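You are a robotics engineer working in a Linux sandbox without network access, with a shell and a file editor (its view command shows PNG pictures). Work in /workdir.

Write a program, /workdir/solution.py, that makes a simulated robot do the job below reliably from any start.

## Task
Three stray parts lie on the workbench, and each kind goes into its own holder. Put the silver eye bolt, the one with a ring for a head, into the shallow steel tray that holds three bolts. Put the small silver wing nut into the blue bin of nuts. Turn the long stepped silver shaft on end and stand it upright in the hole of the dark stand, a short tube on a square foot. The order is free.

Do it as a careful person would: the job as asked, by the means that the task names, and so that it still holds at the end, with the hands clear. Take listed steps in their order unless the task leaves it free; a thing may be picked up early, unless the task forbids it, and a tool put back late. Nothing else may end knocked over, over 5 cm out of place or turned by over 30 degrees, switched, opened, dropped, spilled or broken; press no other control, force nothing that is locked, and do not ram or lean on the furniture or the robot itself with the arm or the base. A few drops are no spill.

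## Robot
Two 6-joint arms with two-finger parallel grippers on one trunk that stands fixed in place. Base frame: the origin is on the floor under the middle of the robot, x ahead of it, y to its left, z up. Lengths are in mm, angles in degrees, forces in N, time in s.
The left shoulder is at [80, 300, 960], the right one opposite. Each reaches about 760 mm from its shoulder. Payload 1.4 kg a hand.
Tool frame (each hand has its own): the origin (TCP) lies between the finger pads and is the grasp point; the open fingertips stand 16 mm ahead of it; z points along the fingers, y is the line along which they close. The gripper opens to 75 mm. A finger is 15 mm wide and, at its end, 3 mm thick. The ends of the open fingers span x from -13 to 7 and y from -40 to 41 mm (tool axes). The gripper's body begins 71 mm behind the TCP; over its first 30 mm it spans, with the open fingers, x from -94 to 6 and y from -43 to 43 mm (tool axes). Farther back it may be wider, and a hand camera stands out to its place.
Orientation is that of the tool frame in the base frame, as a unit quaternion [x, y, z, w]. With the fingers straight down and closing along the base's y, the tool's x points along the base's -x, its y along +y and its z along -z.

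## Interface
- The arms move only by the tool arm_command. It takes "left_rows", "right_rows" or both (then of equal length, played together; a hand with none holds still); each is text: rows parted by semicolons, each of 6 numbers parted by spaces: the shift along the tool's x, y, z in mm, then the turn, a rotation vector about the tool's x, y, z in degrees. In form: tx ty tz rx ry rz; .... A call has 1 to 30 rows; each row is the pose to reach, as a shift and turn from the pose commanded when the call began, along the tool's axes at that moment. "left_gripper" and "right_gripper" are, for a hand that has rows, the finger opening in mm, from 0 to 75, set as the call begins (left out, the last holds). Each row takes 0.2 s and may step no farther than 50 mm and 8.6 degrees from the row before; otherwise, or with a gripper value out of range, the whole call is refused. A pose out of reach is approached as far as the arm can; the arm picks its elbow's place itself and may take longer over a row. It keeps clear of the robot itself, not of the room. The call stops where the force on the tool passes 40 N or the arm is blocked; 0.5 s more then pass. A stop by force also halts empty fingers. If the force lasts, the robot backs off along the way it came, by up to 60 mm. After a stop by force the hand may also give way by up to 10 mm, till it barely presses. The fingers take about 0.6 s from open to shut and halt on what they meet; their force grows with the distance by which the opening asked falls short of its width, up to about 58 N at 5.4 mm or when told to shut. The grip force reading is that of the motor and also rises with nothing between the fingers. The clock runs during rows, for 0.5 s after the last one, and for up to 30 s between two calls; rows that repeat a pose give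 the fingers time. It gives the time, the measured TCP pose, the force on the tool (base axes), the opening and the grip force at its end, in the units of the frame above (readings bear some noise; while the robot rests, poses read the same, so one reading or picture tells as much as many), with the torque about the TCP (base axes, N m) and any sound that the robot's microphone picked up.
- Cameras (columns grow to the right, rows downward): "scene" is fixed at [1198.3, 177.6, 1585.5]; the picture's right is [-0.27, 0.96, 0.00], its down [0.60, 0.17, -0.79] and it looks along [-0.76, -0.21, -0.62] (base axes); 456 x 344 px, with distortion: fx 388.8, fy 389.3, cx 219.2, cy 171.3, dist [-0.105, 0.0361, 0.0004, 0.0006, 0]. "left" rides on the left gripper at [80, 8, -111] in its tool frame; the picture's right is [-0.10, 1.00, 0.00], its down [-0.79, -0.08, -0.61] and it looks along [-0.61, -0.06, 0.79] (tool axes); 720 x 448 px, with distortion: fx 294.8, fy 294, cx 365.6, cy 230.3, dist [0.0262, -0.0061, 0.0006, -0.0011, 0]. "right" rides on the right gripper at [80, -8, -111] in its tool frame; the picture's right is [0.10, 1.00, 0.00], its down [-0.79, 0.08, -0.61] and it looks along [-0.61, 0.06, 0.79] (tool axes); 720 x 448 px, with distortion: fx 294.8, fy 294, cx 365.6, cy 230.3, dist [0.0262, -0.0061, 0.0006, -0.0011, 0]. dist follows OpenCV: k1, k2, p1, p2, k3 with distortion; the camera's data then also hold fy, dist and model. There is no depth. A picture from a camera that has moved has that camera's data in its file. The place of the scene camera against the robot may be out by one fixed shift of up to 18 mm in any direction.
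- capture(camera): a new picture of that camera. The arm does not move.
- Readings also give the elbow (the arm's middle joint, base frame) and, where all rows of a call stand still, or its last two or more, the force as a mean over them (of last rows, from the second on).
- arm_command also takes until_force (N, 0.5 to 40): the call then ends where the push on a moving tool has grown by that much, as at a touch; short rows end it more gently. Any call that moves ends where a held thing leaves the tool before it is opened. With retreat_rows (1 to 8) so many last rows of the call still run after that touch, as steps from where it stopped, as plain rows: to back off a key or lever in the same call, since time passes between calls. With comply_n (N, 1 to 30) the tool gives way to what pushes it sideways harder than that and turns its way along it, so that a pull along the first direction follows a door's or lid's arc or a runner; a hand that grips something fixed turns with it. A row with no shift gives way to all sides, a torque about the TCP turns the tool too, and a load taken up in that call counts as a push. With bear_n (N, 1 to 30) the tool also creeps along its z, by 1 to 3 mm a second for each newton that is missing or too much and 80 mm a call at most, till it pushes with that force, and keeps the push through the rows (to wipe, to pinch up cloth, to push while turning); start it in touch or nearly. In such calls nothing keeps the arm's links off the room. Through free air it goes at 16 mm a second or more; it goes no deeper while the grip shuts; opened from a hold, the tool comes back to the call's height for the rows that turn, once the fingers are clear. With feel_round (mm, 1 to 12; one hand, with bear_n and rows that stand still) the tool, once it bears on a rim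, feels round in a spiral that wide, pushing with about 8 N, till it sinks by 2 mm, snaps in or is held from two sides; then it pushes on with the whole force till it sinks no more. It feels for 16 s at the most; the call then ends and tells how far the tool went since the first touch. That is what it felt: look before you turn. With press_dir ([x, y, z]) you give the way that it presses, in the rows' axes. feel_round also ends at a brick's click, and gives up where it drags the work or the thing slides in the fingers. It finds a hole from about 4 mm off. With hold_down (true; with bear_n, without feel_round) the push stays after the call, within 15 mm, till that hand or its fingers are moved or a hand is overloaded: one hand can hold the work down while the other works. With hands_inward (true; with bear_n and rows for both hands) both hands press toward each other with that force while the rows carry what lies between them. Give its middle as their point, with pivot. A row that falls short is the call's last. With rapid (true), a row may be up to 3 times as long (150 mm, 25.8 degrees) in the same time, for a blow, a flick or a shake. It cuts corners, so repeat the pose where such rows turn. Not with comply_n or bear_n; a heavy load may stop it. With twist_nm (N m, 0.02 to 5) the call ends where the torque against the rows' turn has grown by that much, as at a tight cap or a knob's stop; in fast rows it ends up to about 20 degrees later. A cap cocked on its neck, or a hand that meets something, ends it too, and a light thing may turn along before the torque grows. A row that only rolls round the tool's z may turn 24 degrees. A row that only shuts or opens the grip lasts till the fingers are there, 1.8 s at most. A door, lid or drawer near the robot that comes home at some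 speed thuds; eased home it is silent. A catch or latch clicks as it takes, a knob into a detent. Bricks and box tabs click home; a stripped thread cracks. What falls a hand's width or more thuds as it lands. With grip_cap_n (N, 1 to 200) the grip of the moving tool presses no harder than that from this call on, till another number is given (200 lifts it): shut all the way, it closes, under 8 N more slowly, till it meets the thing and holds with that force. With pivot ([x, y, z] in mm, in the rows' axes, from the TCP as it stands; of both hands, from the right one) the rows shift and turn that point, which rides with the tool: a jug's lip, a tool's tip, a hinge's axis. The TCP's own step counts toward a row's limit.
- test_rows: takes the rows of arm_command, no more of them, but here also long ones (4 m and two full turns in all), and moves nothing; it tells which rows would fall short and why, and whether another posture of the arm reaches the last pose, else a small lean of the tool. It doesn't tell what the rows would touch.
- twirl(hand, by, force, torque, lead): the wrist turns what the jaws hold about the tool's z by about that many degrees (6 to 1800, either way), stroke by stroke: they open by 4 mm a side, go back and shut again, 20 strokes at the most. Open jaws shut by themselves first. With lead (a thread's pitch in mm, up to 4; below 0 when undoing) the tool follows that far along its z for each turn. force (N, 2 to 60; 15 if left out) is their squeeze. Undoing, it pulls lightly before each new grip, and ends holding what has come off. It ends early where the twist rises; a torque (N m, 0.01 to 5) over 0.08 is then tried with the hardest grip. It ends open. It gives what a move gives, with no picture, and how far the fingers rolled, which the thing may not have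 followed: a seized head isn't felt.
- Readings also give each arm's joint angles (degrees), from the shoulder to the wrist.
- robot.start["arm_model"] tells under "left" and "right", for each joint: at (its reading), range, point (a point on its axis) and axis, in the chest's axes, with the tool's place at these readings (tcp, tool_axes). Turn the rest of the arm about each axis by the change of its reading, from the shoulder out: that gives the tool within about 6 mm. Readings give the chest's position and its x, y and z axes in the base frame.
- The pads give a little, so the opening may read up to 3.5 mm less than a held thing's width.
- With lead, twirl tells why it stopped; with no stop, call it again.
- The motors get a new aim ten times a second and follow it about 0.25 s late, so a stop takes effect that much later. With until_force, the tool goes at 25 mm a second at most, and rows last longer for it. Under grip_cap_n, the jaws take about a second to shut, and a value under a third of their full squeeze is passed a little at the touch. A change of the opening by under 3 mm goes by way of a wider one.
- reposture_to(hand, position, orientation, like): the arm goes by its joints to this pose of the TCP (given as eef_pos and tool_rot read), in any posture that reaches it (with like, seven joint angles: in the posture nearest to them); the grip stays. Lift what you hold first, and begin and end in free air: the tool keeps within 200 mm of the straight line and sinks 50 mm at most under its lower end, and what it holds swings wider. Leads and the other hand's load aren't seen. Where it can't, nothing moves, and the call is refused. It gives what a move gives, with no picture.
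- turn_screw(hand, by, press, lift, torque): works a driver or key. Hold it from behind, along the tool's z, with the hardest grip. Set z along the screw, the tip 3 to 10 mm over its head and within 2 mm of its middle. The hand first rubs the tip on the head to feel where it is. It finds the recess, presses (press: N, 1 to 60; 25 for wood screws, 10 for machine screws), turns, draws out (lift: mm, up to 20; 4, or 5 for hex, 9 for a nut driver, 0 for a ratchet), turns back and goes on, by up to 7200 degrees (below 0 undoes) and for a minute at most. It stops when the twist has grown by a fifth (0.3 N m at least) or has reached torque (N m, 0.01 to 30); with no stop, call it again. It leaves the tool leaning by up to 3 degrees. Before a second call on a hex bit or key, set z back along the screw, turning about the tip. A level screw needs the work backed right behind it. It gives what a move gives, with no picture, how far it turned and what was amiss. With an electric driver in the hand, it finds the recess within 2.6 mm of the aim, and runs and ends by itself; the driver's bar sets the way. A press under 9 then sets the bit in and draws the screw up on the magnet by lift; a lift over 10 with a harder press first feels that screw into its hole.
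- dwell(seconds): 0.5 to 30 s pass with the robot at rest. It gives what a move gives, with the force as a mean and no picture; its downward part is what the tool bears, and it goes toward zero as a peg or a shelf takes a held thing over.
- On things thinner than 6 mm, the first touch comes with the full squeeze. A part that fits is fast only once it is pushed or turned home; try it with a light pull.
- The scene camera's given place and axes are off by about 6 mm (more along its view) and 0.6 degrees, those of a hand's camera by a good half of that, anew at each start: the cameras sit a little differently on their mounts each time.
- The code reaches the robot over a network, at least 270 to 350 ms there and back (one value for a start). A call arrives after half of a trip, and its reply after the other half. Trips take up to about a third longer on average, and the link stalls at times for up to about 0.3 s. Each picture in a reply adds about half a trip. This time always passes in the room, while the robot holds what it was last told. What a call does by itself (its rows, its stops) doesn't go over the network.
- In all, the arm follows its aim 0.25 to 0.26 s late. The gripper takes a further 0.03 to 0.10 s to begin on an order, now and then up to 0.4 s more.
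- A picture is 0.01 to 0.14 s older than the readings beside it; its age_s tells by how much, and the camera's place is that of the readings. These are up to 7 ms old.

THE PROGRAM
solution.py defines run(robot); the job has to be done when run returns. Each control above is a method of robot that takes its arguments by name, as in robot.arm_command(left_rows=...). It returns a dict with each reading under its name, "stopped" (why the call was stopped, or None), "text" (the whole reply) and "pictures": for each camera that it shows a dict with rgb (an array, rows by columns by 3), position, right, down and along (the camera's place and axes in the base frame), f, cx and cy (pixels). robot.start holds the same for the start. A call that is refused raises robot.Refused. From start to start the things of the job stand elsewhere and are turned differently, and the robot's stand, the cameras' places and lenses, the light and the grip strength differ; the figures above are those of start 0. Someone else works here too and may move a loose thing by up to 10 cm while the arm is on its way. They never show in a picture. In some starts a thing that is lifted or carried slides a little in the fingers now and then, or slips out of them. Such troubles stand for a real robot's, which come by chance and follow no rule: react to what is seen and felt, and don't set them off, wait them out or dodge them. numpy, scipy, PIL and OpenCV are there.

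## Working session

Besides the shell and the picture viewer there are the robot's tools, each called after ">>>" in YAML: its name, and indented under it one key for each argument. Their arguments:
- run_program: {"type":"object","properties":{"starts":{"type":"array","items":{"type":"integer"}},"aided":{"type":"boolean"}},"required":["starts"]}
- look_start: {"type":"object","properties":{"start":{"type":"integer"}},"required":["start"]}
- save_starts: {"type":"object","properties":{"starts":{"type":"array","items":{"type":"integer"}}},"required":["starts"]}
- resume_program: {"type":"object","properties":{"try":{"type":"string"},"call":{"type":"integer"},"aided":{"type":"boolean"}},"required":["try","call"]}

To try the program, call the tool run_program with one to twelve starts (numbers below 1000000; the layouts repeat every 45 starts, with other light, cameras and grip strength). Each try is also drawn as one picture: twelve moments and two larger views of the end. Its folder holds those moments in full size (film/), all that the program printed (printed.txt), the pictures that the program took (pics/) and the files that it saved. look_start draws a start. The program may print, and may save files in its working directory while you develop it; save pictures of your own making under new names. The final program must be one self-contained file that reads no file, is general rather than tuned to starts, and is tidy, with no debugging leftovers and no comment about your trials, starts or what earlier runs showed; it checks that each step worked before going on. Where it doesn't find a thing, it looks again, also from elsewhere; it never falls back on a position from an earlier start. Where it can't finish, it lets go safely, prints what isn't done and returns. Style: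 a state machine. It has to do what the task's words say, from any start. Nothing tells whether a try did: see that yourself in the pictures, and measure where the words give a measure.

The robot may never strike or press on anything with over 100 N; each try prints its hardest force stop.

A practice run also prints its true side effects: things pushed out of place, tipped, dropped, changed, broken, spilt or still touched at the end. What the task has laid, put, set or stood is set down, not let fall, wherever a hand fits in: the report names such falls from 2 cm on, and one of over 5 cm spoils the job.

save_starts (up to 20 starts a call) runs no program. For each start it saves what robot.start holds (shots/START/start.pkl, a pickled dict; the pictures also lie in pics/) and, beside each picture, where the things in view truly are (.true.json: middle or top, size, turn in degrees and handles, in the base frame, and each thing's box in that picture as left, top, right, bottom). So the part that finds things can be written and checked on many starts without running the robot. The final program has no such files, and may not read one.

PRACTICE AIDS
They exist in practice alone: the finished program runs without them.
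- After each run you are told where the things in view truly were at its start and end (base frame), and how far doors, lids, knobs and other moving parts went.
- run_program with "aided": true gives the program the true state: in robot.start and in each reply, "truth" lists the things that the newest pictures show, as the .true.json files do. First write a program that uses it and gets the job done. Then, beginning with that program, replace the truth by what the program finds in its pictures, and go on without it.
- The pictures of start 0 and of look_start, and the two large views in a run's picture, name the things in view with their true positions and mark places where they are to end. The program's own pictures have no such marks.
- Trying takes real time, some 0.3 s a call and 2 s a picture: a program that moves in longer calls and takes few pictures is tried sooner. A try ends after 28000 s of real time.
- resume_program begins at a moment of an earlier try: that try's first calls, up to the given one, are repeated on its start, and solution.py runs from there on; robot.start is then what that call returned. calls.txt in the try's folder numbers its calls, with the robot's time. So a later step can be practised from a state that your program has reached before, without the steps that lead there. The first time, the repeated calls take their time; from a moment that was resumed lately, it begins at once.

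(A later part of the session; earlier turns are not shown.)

```bash
cd /workdir && wc -l src/*.py && cat src/70_job.py
```

```text
    20 src/00_head.py
    87 src/10_geometry.py
   165 src/20_arm.py
   151 src/25_shapes.py
   250 src/30_views.py
   261 src/40_things.py
   351 src/50_plan.py
   152 src/60_motion.py
   111 src/65_world.py
   597 src/70_job.py
  2145 total
# ---------------------------------------------------------------- the job

SURVEY = ((440, 300, 32, 0), (440, 130, 34, 0), (540, 140, 42, -70), (560, 260, 42, 80))
PARKED = (380, 330, 25, 0)
MOST_PLANS, MOST_FAULTS, MOST_STOPS = 9, 5, 15
DRAW, DRAW_TURN = 33, 19
HANGING_MATCH = 0.16


@dataclass(eq=False)
class Move:
    """One use of a hand: its grip on a thing, then the place in the holder or the shift over the bench."""
    choice: np.ndarray
    cost: float
    hand: Hand
    pinch: Pinch
    name: str
    to_holder: bool = False


class Job:
    """The state machine: each state is a method that returns the next state.

    A part goes through plan, approach, grasp and lift, and then through carry, lay and check_box
    or through raise_shaft, sight, align, insert, stand and check_stand. Where that is out of
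    reach, drag or set_aside first bring the part or its bin to a better place.
    """

    def __init__(self, robot):
        self.hands = [Hand(robot, side) for side in SIDES]
        self.world = World(robot, self.hands)
        self.waiting, self.undone = ["eye bolt", "wing nut", "shaft"], []
        self.put_off, self.drawn = set(), set()
        self.part = self.holder = self.move = self.hand = None
        self.source = self.target = self.place = self.spot = self.way = None
        self.plans = self.faults = self.stops = 0
        self.sights, self.stations = [], []
        self.after_stop = self.survey

    def run(self):
        state = self.rise
        while state is not None:
            log("STATE", state.__name__, self.part)
            try:
                state = state()
            except Stopped as reason:
                print(f"A move was stopped: {reason}")
                self.stops += 1
                state = self.recover if self.stops < MOST_STOPS else self.abandon if self.stops < 2 * MOST_STOPS else None
        self.undone += [f"the {part} is not in the {HOLDERS[part]}: the arms kept being stopped"
                        for part in [self.part, *self.waiting] if part]
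        print("Not done: " + "; ".join(self.undone) if self.undone else "All three parts are in their holders.")

    # ------------------------------------------------------------ moving and looking

    def partner(self, hand):
        return self.hands[hand is self.hands[0]]

    def planner(self, hand, without=None, moved=None):
        """A planner for a hand, whose partner will be parked unless it holds something."""
        partner = self.partner(hand)
        balls = partner.arm.balls(partner.tool if partner.held else self.post(partner, *PARKED), OPEN)
        return Planner(hand.arm, self.world.obstacles(without, moved), balls, max([BENCH, *self.world.lost.values()]))

    def post(self, hand, x, y, tilt, roll):
        """A pose high over the bench, given for the left hand and mirrored for the right."""
        mirror = 1 if hand.side == "left" else -1
        place = np.array([x, y * mirror, BENCH + 220])
        heading = np.degrees(np.arctan2(*(place - hand.arm.base)[1::-1]))
        return Frame(place, attitude(heading, tilt) @ turn(2, roll * mirror))

    def go(self, hand, tool, opening):
        path, clear = self.planner(hand).route(hand.goal, hand.arm.true_joints(tool), max(hand.width, opening or 0), hand.held)
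        if not clear:
            raise Stopped(f"there is no clear way for the {hand.side} hand")
        hand.trim = np.zeros(6)
        hand.follow(path, 20 if hand.held else 35, opening)

    def park(self, hand):
        tool = self.post(hand, *PARKED)
        if length(hand.tool.origin - tool.origin) > 40:
            self.go(hand, tool, None if hand.held else OPEN)

    def travel(self, hand, tool, opening=None):
        if self.partner(hand).held is None:
            self.park(self.partner(hand))
        self.go(hand, tool, opening)

    def back_off(self, hand, height=70):
        hand.move(self.planner(hand).way_out(hand.tool, hand.width, hand.held, height)[1:])

    def descend(self, hand, way):
        """Goes down a way in stages, settles over its end and touches down; gives by how much it stays too high."""
        rise = way.origin[1, 2] - way.origin[0, 2]
        near = way[0].nudged(way[0].change_to(way[1]) * 12 / rise) if rise > 12 else way[2]
        hand.move(way[-2:3:-1])
        hand.correct()
        hand.move(way[3:1:-1])
        hand.correct()
        hand.move(near, 10)
        hand.settle()
        log("near", hand.miss())
        for push in (2, 7, 12):
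            hand.move(raised(way[0], -push), 5)
            high = hand.tool.origin[2] - way.origin[0, 2]
            log("touch", push, high, hand.miss())
            if high < 1.5:
                break
        return high

    def release(self, opening):
        """Eases the grip first, so that the fingers flick nothing away."""
        self.hand.fingers(self.hand.width + 4)
        self.hand.held = None
        self.hand.fingers(opening)

    def holds(self):
        return self.hand.held is not None and self.move.pinch.widths[0] < self.hand.width < self.move.pinch.widths[1]

    def peek(self, points, distance, slope, earlier=()):
        """A new view of some points, by whichever free hand gets the best one."""
        options = [(*self.planner(hand).viewpoint(hand.goal, points, distance, slope, earlier), hand)
                   for hand in self.hands if hand.held is None]
        tool, cost, hand = min(options, key=lambda option: option[1])
        log("peek", hand.side, tool.origin, cost)
        if cost > HOPELESS:
            return self.world.look()
        self.travel(hand, tool, OPEN)
        return self.world.look(hand)

    def inspect(self, thing, earlier=()):
        return self.peek(thing.balls[0][::4], 170 + thing.shape.reach, 60, earlier)

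    def tour(self):
        """Pictures of the whole bench from the free hands and the scene camera."""
        views = []
        for hand in self.hands:
            if hand.held is None:
                for place in SURVEY:
                    self.travel(hand, self.post(hand, *place), OPEN)
                    views.append(self.world.look(hand))
                self.park(hand)
        return views + [self.world.look()]

    def relocate(self, name, around, views=()):
        """Finds a thing that is not where it was, first nearby and then all over the bench; True if it is found."""
        self.world.lose(name)
        for hand in self.hands:
            if hand.held:
                self.park(hand)
        views = [*views, self.world.look()]
        ring = np.r_[around[:2], BENCH + 5] + level_ring(0, 0, 60)[::6]
        for attempt in range(3):
            views.append(self.peek(ring, 280, 60, views))
            if attempt and self.world.search(name, views, around):
                return True
        return self.world.search(name, self.tour())

    # ------------------------------------------------------------ choosing a move

    def direct_move(self):
        part, holder = self.world.things[self.part], self.world.things[self.holder]
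        moves = [Move(*self.planner(hand, self.part).job(part, holder), hand, PINCHES[self.part], self.part, True)
                 for hand in self.hands]
        return min(moves, key=lambda move: move.cost)

    def shift_move(self, direct):
        """A move that brings the part to where a hand can take it to its holder, if that beats the direct move."""
        part, holder = self.world.things[self.part], self.world.things[self.holder]
        planners = {hand: self.planner(hand, self.part) for hand in self.hands}
        ideals = {planner: planner.ideals(part, holder) for planner in planners.values()}
        taker = min(ideals, key=lambda planner: min(cost for grip, cost in ideals[planner])
                    + length(part.centre - planner.arm.base) * (1 + part.shape.weight) / 400)
        moves = [Move(*planners[hand].shift(part, pinch, taker, ideals[taker], self.world.bench), hand, pinch, self.part)
                 for hand in self.hands for pinch in planners[hand].pinches(part)]
        move = min(moves, key=lambda move: move.cost)
        log("shift", move.hand.side, move.choice, move.cost)
        if move.cost > HOPELESS:
            return direct
        afterwards = taker.job(Thing(part.shape, slide(part.pose, move.choice[REST])), holder)[1]
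        return move if move.cost + afterwards + 1 < direct.cost else direct

    def draw_move(self):
        """A move that draws the holder a little nearer, where no hand can reach down into it; or None."""
        part, box = self.world.things[self.part], self.world.things[self.holder]
        pinch = PINCHES[self.part]
        held = grip_poses(part, pinch, np.array(pinch.ideals[0], float))[1]

        def laying(hand, shift):
            there = Thing(box.shape, slide(box.pose, shift))
            return self.planner(hand, self.part, there).place(held, there)[1]

        now, hand = min(((laying(hand, np.zeros(3)), hand) for hand in self.hands), key=lambda pair: pair[0])
        if now < 5:
            return None
        toward = (hand.arm.base - box.centre) * (1, 1, 0)
        moves = []
        for shift in toward * DRAW / length(toward) + np.outer((-DRAW_TURN, 0, DRAW_TURN), UP):
            choice, cost, pinch = min(((*self.planner(hand, self.holder).draw(box, pinch, shift), pinch)
                                       for pinch in SHIFT_PINCHES[self.holder]), key=lambda option: option[1])
            moves.append(Move(choice, laying(hand, shift) + cost / 2 + abs(shift[2]) / 20, hand, pinch, self.holder))
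        move = min(moves, key=lambda move: move.cost)
        log("draw", now, move.choice, move.cost)
        return move if move.cost + 2 < now else None

    # ------------------------------------------------------------ states: survey and plan

    def rise(self):
        for hand in self.hands:
            hand.move(Frame(hand.tool.origin + (-40, 0, 110), hand.tool.axes @ turn(1, -6)), 35)
        return self.survey

    def survey(self):
        views = self.tour()
        for name in SHAPES:
            if not self.world.search(name, views):
                self.relocate(name, np.array([620.0, 0.0]))
        for name in self.world.inside:
            if name in self.world.things:
                self.world.list_contents(name)
        self.world.bench = Bench(views, self.world.things.values())
        return self.choose

    def choose(self):
        self.part, self.plans = self.waiting.pop(0) if self.waiting else None, 0
        self.holder = HOLDERS.get(self.part)
        return self.plan if self.part else self.finish

    def give_up(self, reason):
        self.undone.append(f"the {self.part} is not in the {self.holder}: {reason}")
        return self.choose

    def plan(self):
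        """Checks that the holders stand where they did, and chooses the next move."""
        self.after_stop = self.plan
        self.plans += 1
        if self.plans > MOST_PLANS:
            return self.give_up("too many tries failed")
        view = self.world.look()
        for name in HOLDERS.values():
            if name in self.world.things and self.world.unmoved(name, view) is False:
                self.relocate(name, self.world.things[name].centre)
        for name in (self.part, self.holder):
            if name not in self.world.things:
                return self.give_up(f"the {name} was not found")
        move = self.draw_move() if self.holder in SHIFT_PINCHES and self.holder not in self.drawn else None
        self.drawn.add(self.holder)
        if move is None:
            move = self.direct_move()
            log("direct", move.hand.side, move.choice, move.cost)
            if move.cost > SOUND:
                move = self.shift_move(move)
        if move.cost > 2 * SOUND and self.waiting and self.part not in self.put_off:
            self.put_off.add(self.part)
            self.waiting.append(self.part)
            return self.choose
        if move.cost > HOPELESS:
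            return self.give_up("no hand can get at it")
        self.move, self.hand, self.faults = move, move.hand, 0
        return self.approach

    # ------------------------------------------------------------ states: taking and shifting

    def way_to_grip(self):
        move = self.move
        tool, held = grip_poses(self.world.things[move.name], move.pinch, move.choice[GRIP])[:2]
        return self.planner(self.hand, move.name).way_out(tool, move.pinch.opening, None, 60), held

    def approach(self):
        """Hovers over the thing and makes sure that it still lies there, from elsewhere if it is hidden."""
        name = self.move.name
        self.travel(self.hand, self.way_to_grip()[0][-1], OPEN)
        view = self.world.look(self.hand)
        verdict = self.world.in_place(name, view)
        if verdict is None:
            view = self.inspect(self.world.things[name])
            verdict = self.world.confirm(name, view)
            self.travel(self.hand, self.way_to_grip()[0][-1], OPEN)
        if verdict is False:
            self.relocate(name, self.world.things[name].centre, [view])
            return self.plan
        return self.grasp

    def grasp(self):
        hand, move = self.hand, self.move
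        self.way, held = self.way_to_grip()
        self.source, self.spot = self.world.things[move.name].pose, self.world.things[move.name].centre
        self.after_stop = self.look_for
        hand.follow([hand.arm.true_joints(self.way[-1])], opening=move.pinch.opening)
        if self.descend(hand, self.way) < 5:
            hand.fingers(0)
            hand.held = held
            log("width", hand.width)
            if self.holds():
                del self.world.things[move.name]
                self.place = move.choice[REST] if move.to_holder else None
                self.target = None if move.to_holder else slide(self.source, move.choice[REST])
                return self.drag if held.shape in (SHAFT, BIN) and not move.to_holder else self.lift
            self.release(move.pinch.opening)
        hand.move(self.way)
        return self.look_for

    def drag(self):
        """Slides the shaft or the bin over the bench to its better place."""
        hand = self.hand
        hand.bear(hand.held.shape.weight / 3)
        hand.move(self.target @ hand.held.pose.inverse(), 5)
        for _ in range(6):
            hand.steady()
            log("drag", hand.miss())
            if length(hand.miss()[:2]) < 3:
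                break
            hand.correct(0.7, (1, 1, 0, 0, 0, 0.5))
            hand.follow([hand.goal], 5)
        hand.steady()
        return self.let_lie

    def lift(self):
        hand = self.hand
        if hand.held.shape.weight:
            hand.bear(hand.held.shape.weight)
        hand.move(self.way[1:], 10)
        if not self.holds():
            return self.recover
        return self.set_aside if not self.move.to_holder else self.raise_shaft if self.holder == "stand" else self.carry

    def set_aside(self):
        hand = self.hand
        way = self.planner(hand).way_out(self.target @ hand.held.pose.inverse(), self.move.pinch.opening, hand.held, 60)
        self.travel(hand, way[-1])
        if not self.holds():
            return self.recover
        self.descend(hand, way)
        if hand.weight:
            hand.bear(0.0)
        return self.let_lie

    def put_back(self):
        self.target = self.source
        self.plans += 2
        return self.set_aside

    def let_lie(self):
        """Lets go of a thing that rests on the bench and looks where it lies."""
        hand, name = self.hand, self.move.name
        thing = hand.held.at(hand.tool)
        thing.pose = on_bench(*thing.centre[:2], thing.pose.yaw) @ Frame(np.multiply(thing.shape.centre, (-1, -1, 0)))
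        self.spot, hand.weight = thing.centre, 0.0
        hand.relax()
        self.release(self.move.pinch.opening)
        self.back_off(hand)
        self.world.things[name] = thing
        views = [self.world.look(hand)]
        views.append(self.inspect(thing, views))
        views.append(self.world.look())
        self.world.keep(name, fit(thing, views, self.world.others(name)))
        log("lies", self.world.things[name])
        if self.world.things[name].match < thing.shape.least_match:
            self.relocate(name, self.spot, views)
        return self.plan

    # ------------------------------------------------------------ states: into the tray or the bin

    def way_to_box(self):
        hand, box = self.hand, self.world.things[self.holder]
        planner = self.planner(hand)
        self.place, cost = planner.place(hand.held, box, self.place)
        if cost > SOUND:
            self.place, cost = min((self.place, cost), planner.place(hand.held, box), key=lambda place: place[1])
        log("place", self.place, cost)
        tool = planner.placing(hand.held, box, self.place[None])[0][0]
        top = box.balls[0][:, 2].max() + 35
        return planner.way_out(tool, self.move.pinch.loose, hand.held, max(top - lowest_tip(tool, 0), 45)), cost

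    def carry(self):
        """Brings the part over its box and makes sure of both."""
        hand = self.hand
        way, cost = self.way_to_box()
        if cost > HOPELESS:
            return self.put_back
        self.travel(hand, way[-1])
        view = self.world.look(hand)
        if not self.holds():
            return self.recover
        if self.world.in_place(self.holder, view) is False:
            self.place = None
            found = self.relocate(self.holder, self.world.things[self.holder].centre, [view])
            return self.again(self.carry) if found else self.put_back
        return self.lay

    def lay(self):
        hand, box = self.hand, self.world.things[self.holder]
        way = self.way_to_box()[0]
        hand.move(way[-1])
        high = self.descend(hand, way)
        part = hand.held.at(hand.tool)
        drop = part.centre[2] - part.shape.centre[2] - BENCH - box.shape.floor[2]
        log("drop", drop)
        if self.holds() and (drop > 46 or (high > 9 and drop > 18 + 12 * self.faults)):
            hand.move(way[1:])
            self.world.inside[self.holder].append(Thing(HEX_NUT, box.pose.inverse() @ Frame(part.centre - drop * UP)))
            self.place = None
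            return self.again(self.carry)
        self.spot, self.after_stop = part.centre, self.check_box
        self.release(self.move.pinch.loose)
        hand.move(way[1:], 10)
        return self.check_box

    def check_box(self):
        """Looks into the box for the part, from one side after another."""
        box, views = self.world.things[self.holder], []
        local = box.pose.inverse().place(self.spot[None])[0]
        spot = box.pose.place(np.r_[np.clip(local[:2], 25 - box.shape.floor[:2], box.shape.floor[:2] - 25), 10][None])[0]
        for radius in (15, 25, 40):
            views.append(self.peek(spot + level_ring(0, 0, radius)[::8], 170 + radius, 70, views))
            if self.world.lies_in(self.part, self.holder, views, spot):
                return self.choose
        return self.plan if self.relocate(self.part, spot, views) else self.give_up("it was not seen there")

    # ------------------------------------------------------------ states: into the stand

    def shaft_tool(self, height):
        """The tool's pose with the shaft upright at a height over the bottom of the hole."""
        heading, rest, lean = seating(self.place)
        return upright(self.world.things["stand"], heading, height, lean) @ self.hand.held.pose.inverse()

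    def foot(self):
        """Where the held shaft's round end is, from the middle of the hole's bottom."""
        shaft = self.hand.held.at(self.hand.tool)
        return (shaft.pose @ SHAFT_FOOT).origin - self.world.things["stand"].pose.origin - HOLE_BOTTOM * UP

    def reaches_stand(self):
        self.place, cost = self.planner(self.hand).place(self.hand.held, self.world.things["stand"])
        log("stand", self.place, cost)
        return cost < HOPELESS

    def side_views(self, views):
        """These views and a new one of the scene camera, all anchored on the stand."""
        return [anchored(view, self.world.things["stand"]) for view in (*views, self.world.look())]

    def raise_shaft(self):
        """Turns the shaft on end over the stand."""
        hand = self.hand
        if not self.reaches_stand():
            return self.put_back
        self.travel(hand, self.shaft_tool(HOLE_DEPTH + 35))
        hand.correct(share=np.ones(6))
        hand.move(self.shaft_tool(HOLE_DEPTH + 20))
        hand.settle(2, 3)
        self.sights = []
        return self.sight if self.holds() else self.recover

    def sight(self):
        """Looks from two sides with the other hand, to see the stand and how the shaft now hangs in the grip."""
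        hand, stand = self.hand, self.world.things["stand"]
        self.stations = []
        for _ in range(2):
            self.sights.append(self.peek(stand.pose.origin + np.outer((5, 25, 45, 70, 100, 150), UP), 230, 25, self.sights[-3:]))
            self.stations.append(self.partner(hand).tool)
        views = self.sights[-2:]
        if not any([self.world.confirm("stand", view) for view in views]):
            return self.again(self.raise_shaft) if self.relocate("stand", stand.centre, views) else self.put_back
        views = self.side_views(views)
        seen = fit_held(hand.held, hand.tool, views)
        log("hanging", seen.match, hand.held.at(hand.tool).pose.change_to(seen.pose))
        if seen.match < HANGING_MATCH:
            return self.again(self.sight)
        hand.held = seen.at(hand.tool.inverse())
        if not self.reaches_stand():
            return self.put_back
        change = hand.tool.change_to(self.shaft_tool(HOLE_DEPTH + 20))
        return self.align if length(change[:3]) < 30 and length(change[3:]) < 10 else self.again(self.raise_shaft)

    def align(self):
        """Brings the shaft in line with the hole, till the views from both sides show it there."""
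        hand, helper = self.hand, self.partner(self.hand)
        for _ in range(4):
            if self.planner(hand).strain(self.shaft_tool(HOLE_DEPTH)) > 6 and not self.reaches_stand():
                return self.put_back
            hand.move(self.shaft_tool(HOLE_DEPTH + 8), 8)
            hand.settle(1.0, 5)
            views = []
            for station in sorted(self.stations, key=lambda station: length(station.origin - helper.tool.origin)):
                self.travel(helper, station)
                views.append(self.world.look(helper, calibrate=False))
            seen = fit_upright(hand.held.at(hand.tool), self.side_views(views))
            log("over", hand.miss(), seen.match, hand.held.at(hand.tool).pose.change_to(seen.pose))
            if seen.match < HANGING_MATCH:
                return self.again(self.sight)
            hand.held = seen.at(hand.tool.inverse())
            log("foot", self.foot())
            if length(self.foot()[:2]) < 1.2:
                break
        return self.insert

    def insert(self):
        """Lets the shaft sink under a part of its own weight; if it stays on the rim, it is lifted again."""
        hand = self.hand
        self.park(self.partner(hand))
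        hand.move(self.shaft_tool(HOLE_DEPTH - 4), 6)
        hand.bear(SHAFT.weight - 1.3)
        log("enter", self.foot())
        if self.foot()[2] > HOLE_DEPTH - 7:
            hand.tremble()
            log("tremble", self.foot())
        hand.weight = SHAFT.weight
        if self.foot()[2] < HOLE_DEPTH - 7:
            rest = seating(self.place)[1]
            hand.move(self.shaft_tool(rest - 2), 6)
            for _ in range(4):
                log("down", self.foot())
                if self.foot()[2] < rest + 2:
                    break
                hand.correct(0.8, (0, 0, 1, 0, 0, 0))
                hand.follow([hand.goal], 6)
            if self.foot()[2] < min(max(rest, MOST_SLIDE) + 6 + 3 * self.faults, 29):
                return self.stand
        hand.move(self.shaft_tool(HOLE_DEPTH + 15), 8)
        hand.settle(2, 2)
        return self.again(self.align)

    def stand(self):
        """Lets go of the shaft in the hole, after resting it on the bottom where the hand can go that low."""
        hand = self.hand
        if seating(self.place)[1] < 5:
            hand.bear(0.0)
            hand.relax()
            log("borne", self.foot())
        self.world.things["shaft"] = Thing(SHAFT, upright(self.world.things["stand"], 0.0, 0.0))
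        self.after_stop, hand.held, hand.weight = self.check_stand, None, 0.0
        hand.fingers(OPEN)
        hand.relax()
        hand.move(hand.tool.shifted(hand.tool.axes[:, 2] * (-60, -60, 0) + 10 * UP), 12)
        return self.check_stand

    def check_stand(self):
        """Looks whether the shaft stands upright on the bottom of the hole."""
        guess, views = self.world.things["shaft"], []
        self.park(self.hand)
        for _ in range(3):
            views.append(self.peek(guess.balls[0][::4], 300, 30, views))
            seen = fit_upright(guess, self.side_views(views))
            off = (guess.pose @ SHAFT_FOOT).change_to(seen.pose @ SHAFT_FOOT)
            log("standing", seen.match, off)
            if seen.match > HANGING_MATCH and length(off[:3]) < 7 and length(off[3:]) < 6:
                return self.choose
        return self.plan if self.relocate("shaft", guess.centre, views) else self.give_up("it was not seen there")

    # ------------------------------------------------------------ states: troubles and the end

    def again(self, state):
        """Another try with the part in hand; after too many it is put back and gripped anew."""
        self.faults += 1
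        return state if self.faults <= MOST_FAULTS else self.put_back

    def recover(self):
        """Steadies the arms after a stop or a slip; what is still held is put back."""
        if self.hand is not None and self.hand.held is not None and not self.holds():
            self.spot, self.hand.held, self.hand.weight = self.hand.tool.origin, None, 0.0
        for hand in self.hands:
            hand.resume()
        if self.hand is not None and self.hand.held is not None:
            thing = self.hand.held.at(self.hand.tool)
            if thing.centre[2] - thing.shape.centre[2] < BENCH + 8:
                return self.let_lie
            self.back_off(self.hand, 50)
            return self.put_back
        for hand in self.hands:
            if hand.tool.origin[2] < BENCH + 150:
                hand.fingers(min(hand.width + 15, OPEN))
                self.back_off(hand)
        return self.after_stop

    def look_for(self):
        """Looks for the thing of the last move on the bench, and then for a part in its box."""
        name = self.move.name
        found = self.relocate(name, self.spot)
        return self.check_box if not found and name == self.part and self.holder in self.world.inside else self.plan

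    def abandon(self):
        """Lowers what is still held as far as it goes and lets go of it."""
        for hand in self.hands:
            hand.resume()
            if hand.held is not None:
                if self.stops == MOST_STOPS:
                    hand.move(raised(hand.tool, BENCH - hand.held.at(hand.tool).balls[0][:, 2].min()), 8)
                hand.bear(0.0)
                self.release(OPEN)

    def finish(self):
        self.after_stop = self.finish
        for hand in self.hands:
            self.park(hand)


def run(robot):
    Job(robot).run()
```

```bash
cd /workdir && cat src/60_motion.py && cat src/00_head.py
```

```text
# ---------------------------------------------------------------- moving

class Stopped(Exception):
    """A move was refused or ended early."""


class Hand:
    """Drives one soft arm along joint paths, leading it by what a load pulls it down."""

    STIFFNESS = np.radians([80, 80, 80, 10, 10, 10]) * 1000
    FRICTION = np.array([0.25, 0.7, -0.5, -0.45, -0.35, 0.33])
    MOST_SAG, LEAST_ELBOW = 65, 6

    def __init__(self, robot, side):
        self.robot, self.side = robot, side
        self.arm = Arm(robot.start, side)
        self.reply = robot.start
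        self.command = self.arm.read(self.reply)
        self.goal = self.q
        self.trim = np.zeros(6)
        self.held, self.weight = None, 0.0

    @property
    def q(self):
        return self.arm.joints(self.arm.read(self.reply))

    @property
    def tool(self):
        return self.arm.true_tool(self.q)

    @property
    def width(self):
        return self.reply[self.side + "_gripper_width"]

    @property
    def balls(self):
        return self.arm.balls(self.tool, self.width)

    def sag(self, q):
        """Degrees by which each joint gives way to the load."""
        if not self.weight:
            return 0.0
        load = Frame(self.held.centre)
        moved = self.arm.tool(q[..., None, :] + 0.01 * np.eye(6)) @ load
        drop = (self.arm.tool(q) @ load).origin[..., 2:] - moved.origin[..., 2]
        return self.weight * drop / np.radians(0.01) / self.STIFFNESS

    def within_limits(self, q):
        q = with_elbow(q, np.maximum(q[..., 2:3], self.LEAST_ELBOW))
        return np.clip(q, self.arm.limits[:, 0] + 0.5, self.arm.limits[:, 1] - 0.5)

    def play(self, aims, opening=None):
        """Aims at joint vectors in turn: as rows, or one by one where the load's sag would count as a block."""
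        aims = self.within_limits(aims)
        poses = self.arm.tool(aims)
        count = np.argmax(np.r_[length(self.arm.tool(aims + self.sag(aims)).origin - poses.origin) > self.MOST_SAG, True])
        for first in range(0, count, 30):
            self.send_rows(poses[first:min(first + 30, count)], opening)
        for pose in poses[count:]:
            if length(self.command.change_to(pose)) > 0.01:
                self.send_pose(pose)

    def send_rows(self, poses, opening):
        rows = self.command.inverse() @ poses
        text = "; ".join(" ".join(f"{value:.3f}" for value in row) for row in np.c_[rows.origin, spin_of(rows.axes)])
        grip = {} if opening is None else {self.side + "_gripper": float(opening)}
        self.send(self.robot.arm_command, poses[-1], **{self.side + "_rows": text}, **grip)
        if "out of reach" in self.reply["text"]:
            self.send_pose(poses[-1])

    def send_pose(self, pose):
        self.send(self.robot.reposture_to, pose, hand=self.side, position=pose.origin.tolist(),
                  orientation=Rotation.from_matrix(pose.axes).as_quat().tolist(),
                  like=list(self.reply[self.side + "_joint angles"]))

    def send(self, control, command, **arguments):
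        try:
            self.reply = control(**arguments)
        except self.robot.Refused as refusal:
            raise Stopped(refusal) from refusal
        self.command = command
        if self.reply["stopped"]:
            raise Stopped(self.reply["stopped"])

    def spaced(self, corners, step):
        """Joint vectors along straight joint moves through the corners, one for each row."""
        rows = []
        for first, second in zip(corners, corners[1:]):
            tools = self.arm.tool(np.linspace(first, second, 9))
            change = tools[:-1].change_to(tools[1:])
            count = 8 * max(length(change[:, :3]).max() / step, length(change[:, 3:]).max() / min(7, step / 3))
            rows.extend(np.linspace(first, second, int(count) + 2)[1:])
        return np.array(rows)

    def aim(self, q):
        return q + self.trim - self.sag(q)

    def follow(self, path, step=35, opening=None):
        """Moves through joint vectors, about step mm a row."""
        aims = self.spaced([self.arm.joints(self.command), *self.aim(self.spaced([self.goal, *path], step))], step + 5)
        self.goal = path[-1]
        self.play(np.vstack([aims, aims[-1]]), opening)

    def move(self, tools, step=15):
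        """Moves through one or more true tool poses."""
        self.follow(self.arm.true_joints(tools).reshape(-1, 6), step)

    def miss(self):
        """Shift and turn from the tool's pose to its goal."""
        return self.arm.tool(self.q).change_to(self.arm.tool(self.goal))

    def steady(self):
        """Waits a moment while the tool reads far above its goal."""
        for _ in range(3):
            if self.miss()[2] > -20:
                break
            self.fingers(None)

    def correct(self, gain=0.8, share=(1, 1, 1, 0.5, 0.5, 0.5)):
        """Aims further beyond the goal by what the tool misses it."""
        miss = np.clip(self.miss() * share, -20, 20)
        self.trim += gain * (self.arm.joints(self.arm.tool(self.q).nudged(miss)) - self.q)

    def settle(self, tolerance=1.2, tries=4):
        for _ in range(tries):
            if length(self.miss() * (1, 1, 0.4, 0.7, 0.7, 0.7)) < tolerance:
                break
            self.correct()
            self.play(np.tile(self.aim(self.goal), (2, 1)))

    def tremble(self):
        """A dying tremor about the aim, which frees the joints from their friction."""
        self.play(self.aim(self.goal) + np.outer((2.2, -1.9, 1.5, -1.1, 0.6, 0, 0), self.FRICTION))

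    def fingers(self, opening):
        self.play(np.tile(self.arm.joints(self.command), (5, 1)), opening)

    def bear(self, weight):
        """Takes up a load's weight or gives it off, without leaving the place."""
        self.weight = weight
        self.follow([self.goal], 20)

    def relax(self):
        """Makes the present pose the goal, so that the arm presses on nothing."""
        self.trim = np.zeros(6)
        self.goal = self.q
        self.follow([self.goal])

    def resume(self):
        """Takes up the present pose anew after a stop, which leaves the robot's own aim unknown."""
        self.trim, self.goal = np.zeros(6), self.q
        self.send_pose(self.arm.tool(self.within_limits(self.aim(self.goal))))
"""Puts an eye bolt into its tray, a wing nut into its bin and a shaft into its stand.

Every picture is registered on the grain of the bench top. That gives the true place of its
camera and, picture by picture, calibrates the arms. Things are found by fitting their shapes to
the pictures, moves are planned against those shapes, and a state machine (class Job) leads each
part from the search to the final check. Lengths are in mm and angles in degrees.
"""
import copy
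from dataclasses import dataclass, replace
from functools import cached_property, lru_cache

import cv2
import numpy as np
from scipy.optimize import least_squares
from scipy.spatial.transform import Rotation

BENCH = 860.0
AREA = (440, 900, -480, 480)
UP = np.array([0.0, 0.0, 1.0])
SIDES = ("left", "right")
```

```bash
cd /workdir && ls; ls tries 2>/dev/null | tail -20; cat dev/lg; cat dev/st; for r in $(ls -d */019_* */020_* 2>/dev/null); do echo $r; grep -h "touch" $r/printed.txt | awk '{printf "%s ", $0; if (1) print ""}' | cut -c1-100; done | head -150
```

```text
build.py
dev
pics
runs
shots
solution.py
src
start0
view1.py
view2.py
#!/bin/bash
# lg RUN [from-regex] : compact log
sed -E 's/ \{\}//; s/ cpu 0\.[0-9]//; s/arm_c //; s/ F \[[^]]*\]//; s/ t [0-9.]+//; s/repos l n 1/p/; s/\[ +/[/g; s/ +/ /g; s/(left|right)_gripper/g/' /workdir/runs/$1/calls.log | cut -c1-${W:-170}
#!/bin/bash
# st RUN [regex]: decisions only
W=${W:-150} /workdir/dev/lg $1 | grep -E "^>|REFUSED|stopped|heard" | grep -vE "^> (near|touch|confirm|peek|place|drag|STATE (rise|survey|choose|approach|grasp|lift|lay|align))" | grep -E "${2:-.}"
runs/019_start10
runs/019_start12
runs/019_start14
runs/019_start15
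runs/019_start16
runs/019_start26
runs/019_start8
runs/019_start9
runs/020_start18
runs/020_start20
runs/020_start21
runs/020_start22
runs/020_start23
runs/020_start24
runs/020_start25
runs/020_start27
```

```bash
cd /workdir; for r in runs/019_* runs/020_*; do echo -n "$r: "; grep -hE "^> (touch|near|STATE (grasp|lay|set_aside))" $r/calls.log | sed -E 's/> STATE ([a-z_]+).*/| \1/; s/> near \[ *([-0-9.]+) +([-0-9.]+) +([-0-9.]+).*/n\3/; s/> touch ([0-9]+) ([-0-9.]+).*/\1:\2/' | tr '\n' ' '; echo; done
```

```text
runs/019_start10: | grasp n0. 2:2.72 7:1.02 | lay n0.8 2:0.16 | grasp n0.5 2:0.08 | grasp n-0. 2:-0.08 | lay n-2. 2:1.10 | grasp n-1.6 2:0.38 | grasp n0.8 2:0.46 
runs/019_start12: | grasp n0.3 2:-0.41 | lay n0.7 2:0.80 | grasp n1.2 2:-0.21 | lay n-0.5 2:-1.20 | grasp n-0.2 2:-1.26 | grasp n1. 2:0.11 
runs/019_start14: | grasp n0.4 2:0.00 | lay n-4.6 2:8.13 7:4.21 12:1.98 | grasp n-0.8 2:-0.16 | lay n0.7 2:-1.60 | grasp n0.4 2:-1.71 | grasp n-1.2 2:-1.35 
runs/019_start15: | grasp n1.2 2:-0.80 | set_aside n0.1 2:1.33 | grasp n0.2 2:-0.60 | grasp n-1. 2:0.53 | lay n-0.3 2:3.67 7:3.09 12:2.79 | grasp n0.1 2:0.33 | lay n-2. 2:2.72 7:2.40 12:2.27 | grasp n-0.8 2:-0.05 | grasp n0.9 2:-1.50 
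runs/019_start16: | grasp n-1.4 2:-0.32 | lay n-0.4 2:1.16 | grasp n-3.4 2:11.08 7:13.27 12:8.56 | grasp n5.3 2:7.61 7:4.59 12:3.49 | lay n1.6 2:-4.44 | grasp n1.5 2:0.72 | grasp n0.9 2:0.97 
runs/019_start26: | grasp n-0.6 2:1.70 7:1.30 | lay n-0. 2:3.45 7:3.08 12:2.18 | grasp n1.5 2:7.18 7:9.12 12:2.23 | grasp n0.4 2:0.64 | lay n-0.2 2:-1.79 | grasp n1. 2:-0.91 | grasp n-0.1 2:-0.46 
runs/019_start8: | grasp n-0.3 2:3.51 7:3.72 12:3.53 | lay n0.5 2:8.21 7:7.82 12:6.01 | grasp n0.4 2:-1.44 | lay n1.1 2:-4.43 | grasp n1.9 2:-0.94 | grasp n1.6 2:-1.06 
runs/019_start9: | grasp n-0.9 2:-0.53 | lay n2. 2:-0.45 | grasp n1.4 2:1.39 | lay n-0.3 2:3.76 7:1.79 12:-4.34 | grasp n-0.4 2:1.08 | grasp n2.3 2:-1.02 | grasp n0.5 2:4.07 7:-1.83 
runs/020_start18: | grasp n-1.3 2:0.47 | lay n1.2 2:1.20 | grasp n0. 2:2.61 7:-0.98 | set_aside n0.2 2:1.38 | grasp n2.5 2:0.30 | lay n0.6 2:-3.05 | grasp n0.6 2:-0.57 | grasp n0. 2:0.01 
runs/020_start20: | grasp n-0. 2:-0.15 | grasp n1.3 2:-0.09 | grasp n0.5 2:-1.51 | lay n-0.2 2:14.67 7:7.13 12:3.73 | grasp n1.4 2:-1.20 | lay n2.6 2:9.45 7:4.36 12:3.13 | grasp n0.1 2:1.90 7:-2.38 | grasp n2.2 2:-1.78 
runs/020_start21: | grasp n-0.1 2:4.99 7:4.21 12:3.93 | grasp n0. 2:1.50 7:-0.49 | grasp n1.8 2:5.58 7:0.56 | set_aside n-0.8 2:0.98 | grasp n1.7 2:-1.29 | lay n0.2 2:0.12 | grasp n-0.7 2:6.56 7:2.89 12:-0.59 | lay n1.2 2:-3.19 | grasp n-8.5 2:22.60 7:22.41 12:22.23 | grasp n1.1 2:0.26 | grasp n1.6 2:-2.54 
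runs/020_start22: | grasp n0.9 2:-1.13 | lay n-1.1 2:-0.00 | grasp n2.4 2:-0.44 | set_aside n-2.3 2:2.78 7:2.58 12:2.00 | grasp n1.6 2:-1.33 | lay n-0.9 2:-3.74 | grasp n0.9 2:-1.87 | grasp n-0.3 2:-1.18 | grasp n-0.2 2:-1.58 
runs/020_start23: | grasp n-0.2 2:-0.70 | lay n0.4 2:0.47 | grasp n-0.6 2:-1.20 | set_aside n2. 2:1.01 | grasp n-1.5 2:-0.48 | lay n2.4 2:0.05 | grasp n0.9 2:-0.31 | grasp n-0.3 2:-2.14 | set_aside n0.3 2:10.82 7:9.95 12:7.40 | grasp n0.3 2:-2.89 
runs/020_start24: | grasp n-0.4 2:0.26 | lay n-0.4 2:1.73 7:1.44 | grasp n-0.5 2:-0.61 | lay n0.2 2:-2.38 | grasp n1.2 2:0.44 | grasp n-0. 2:-1.59 
runs/020_start25: | grasp n0.8 2:0.80 | lay n0.2 2:1.53 7:1.45 | grasp n2.4 2:-0.73 | lay n-0.6 2:-0.65 | grasp n-4.6 2:8.53 7:1.31 | grasp n0.1 2:-0.95 
runs/020_start27: | grasp n0.9 2:1.40 | set_aside n0.2 2:4.11 7:1.02 | grasp n1.9 2:4.88 7:-0.74 | lay n1.6 2:0.85 | grasp n-0.2 2:-2.86 | grasp n0.7 2:-1.59 | lay n-0.6 2:-0.55 | grasp n0.2 2:1.22 | grasp n1.1 2:1.94 7:-4.27 
```

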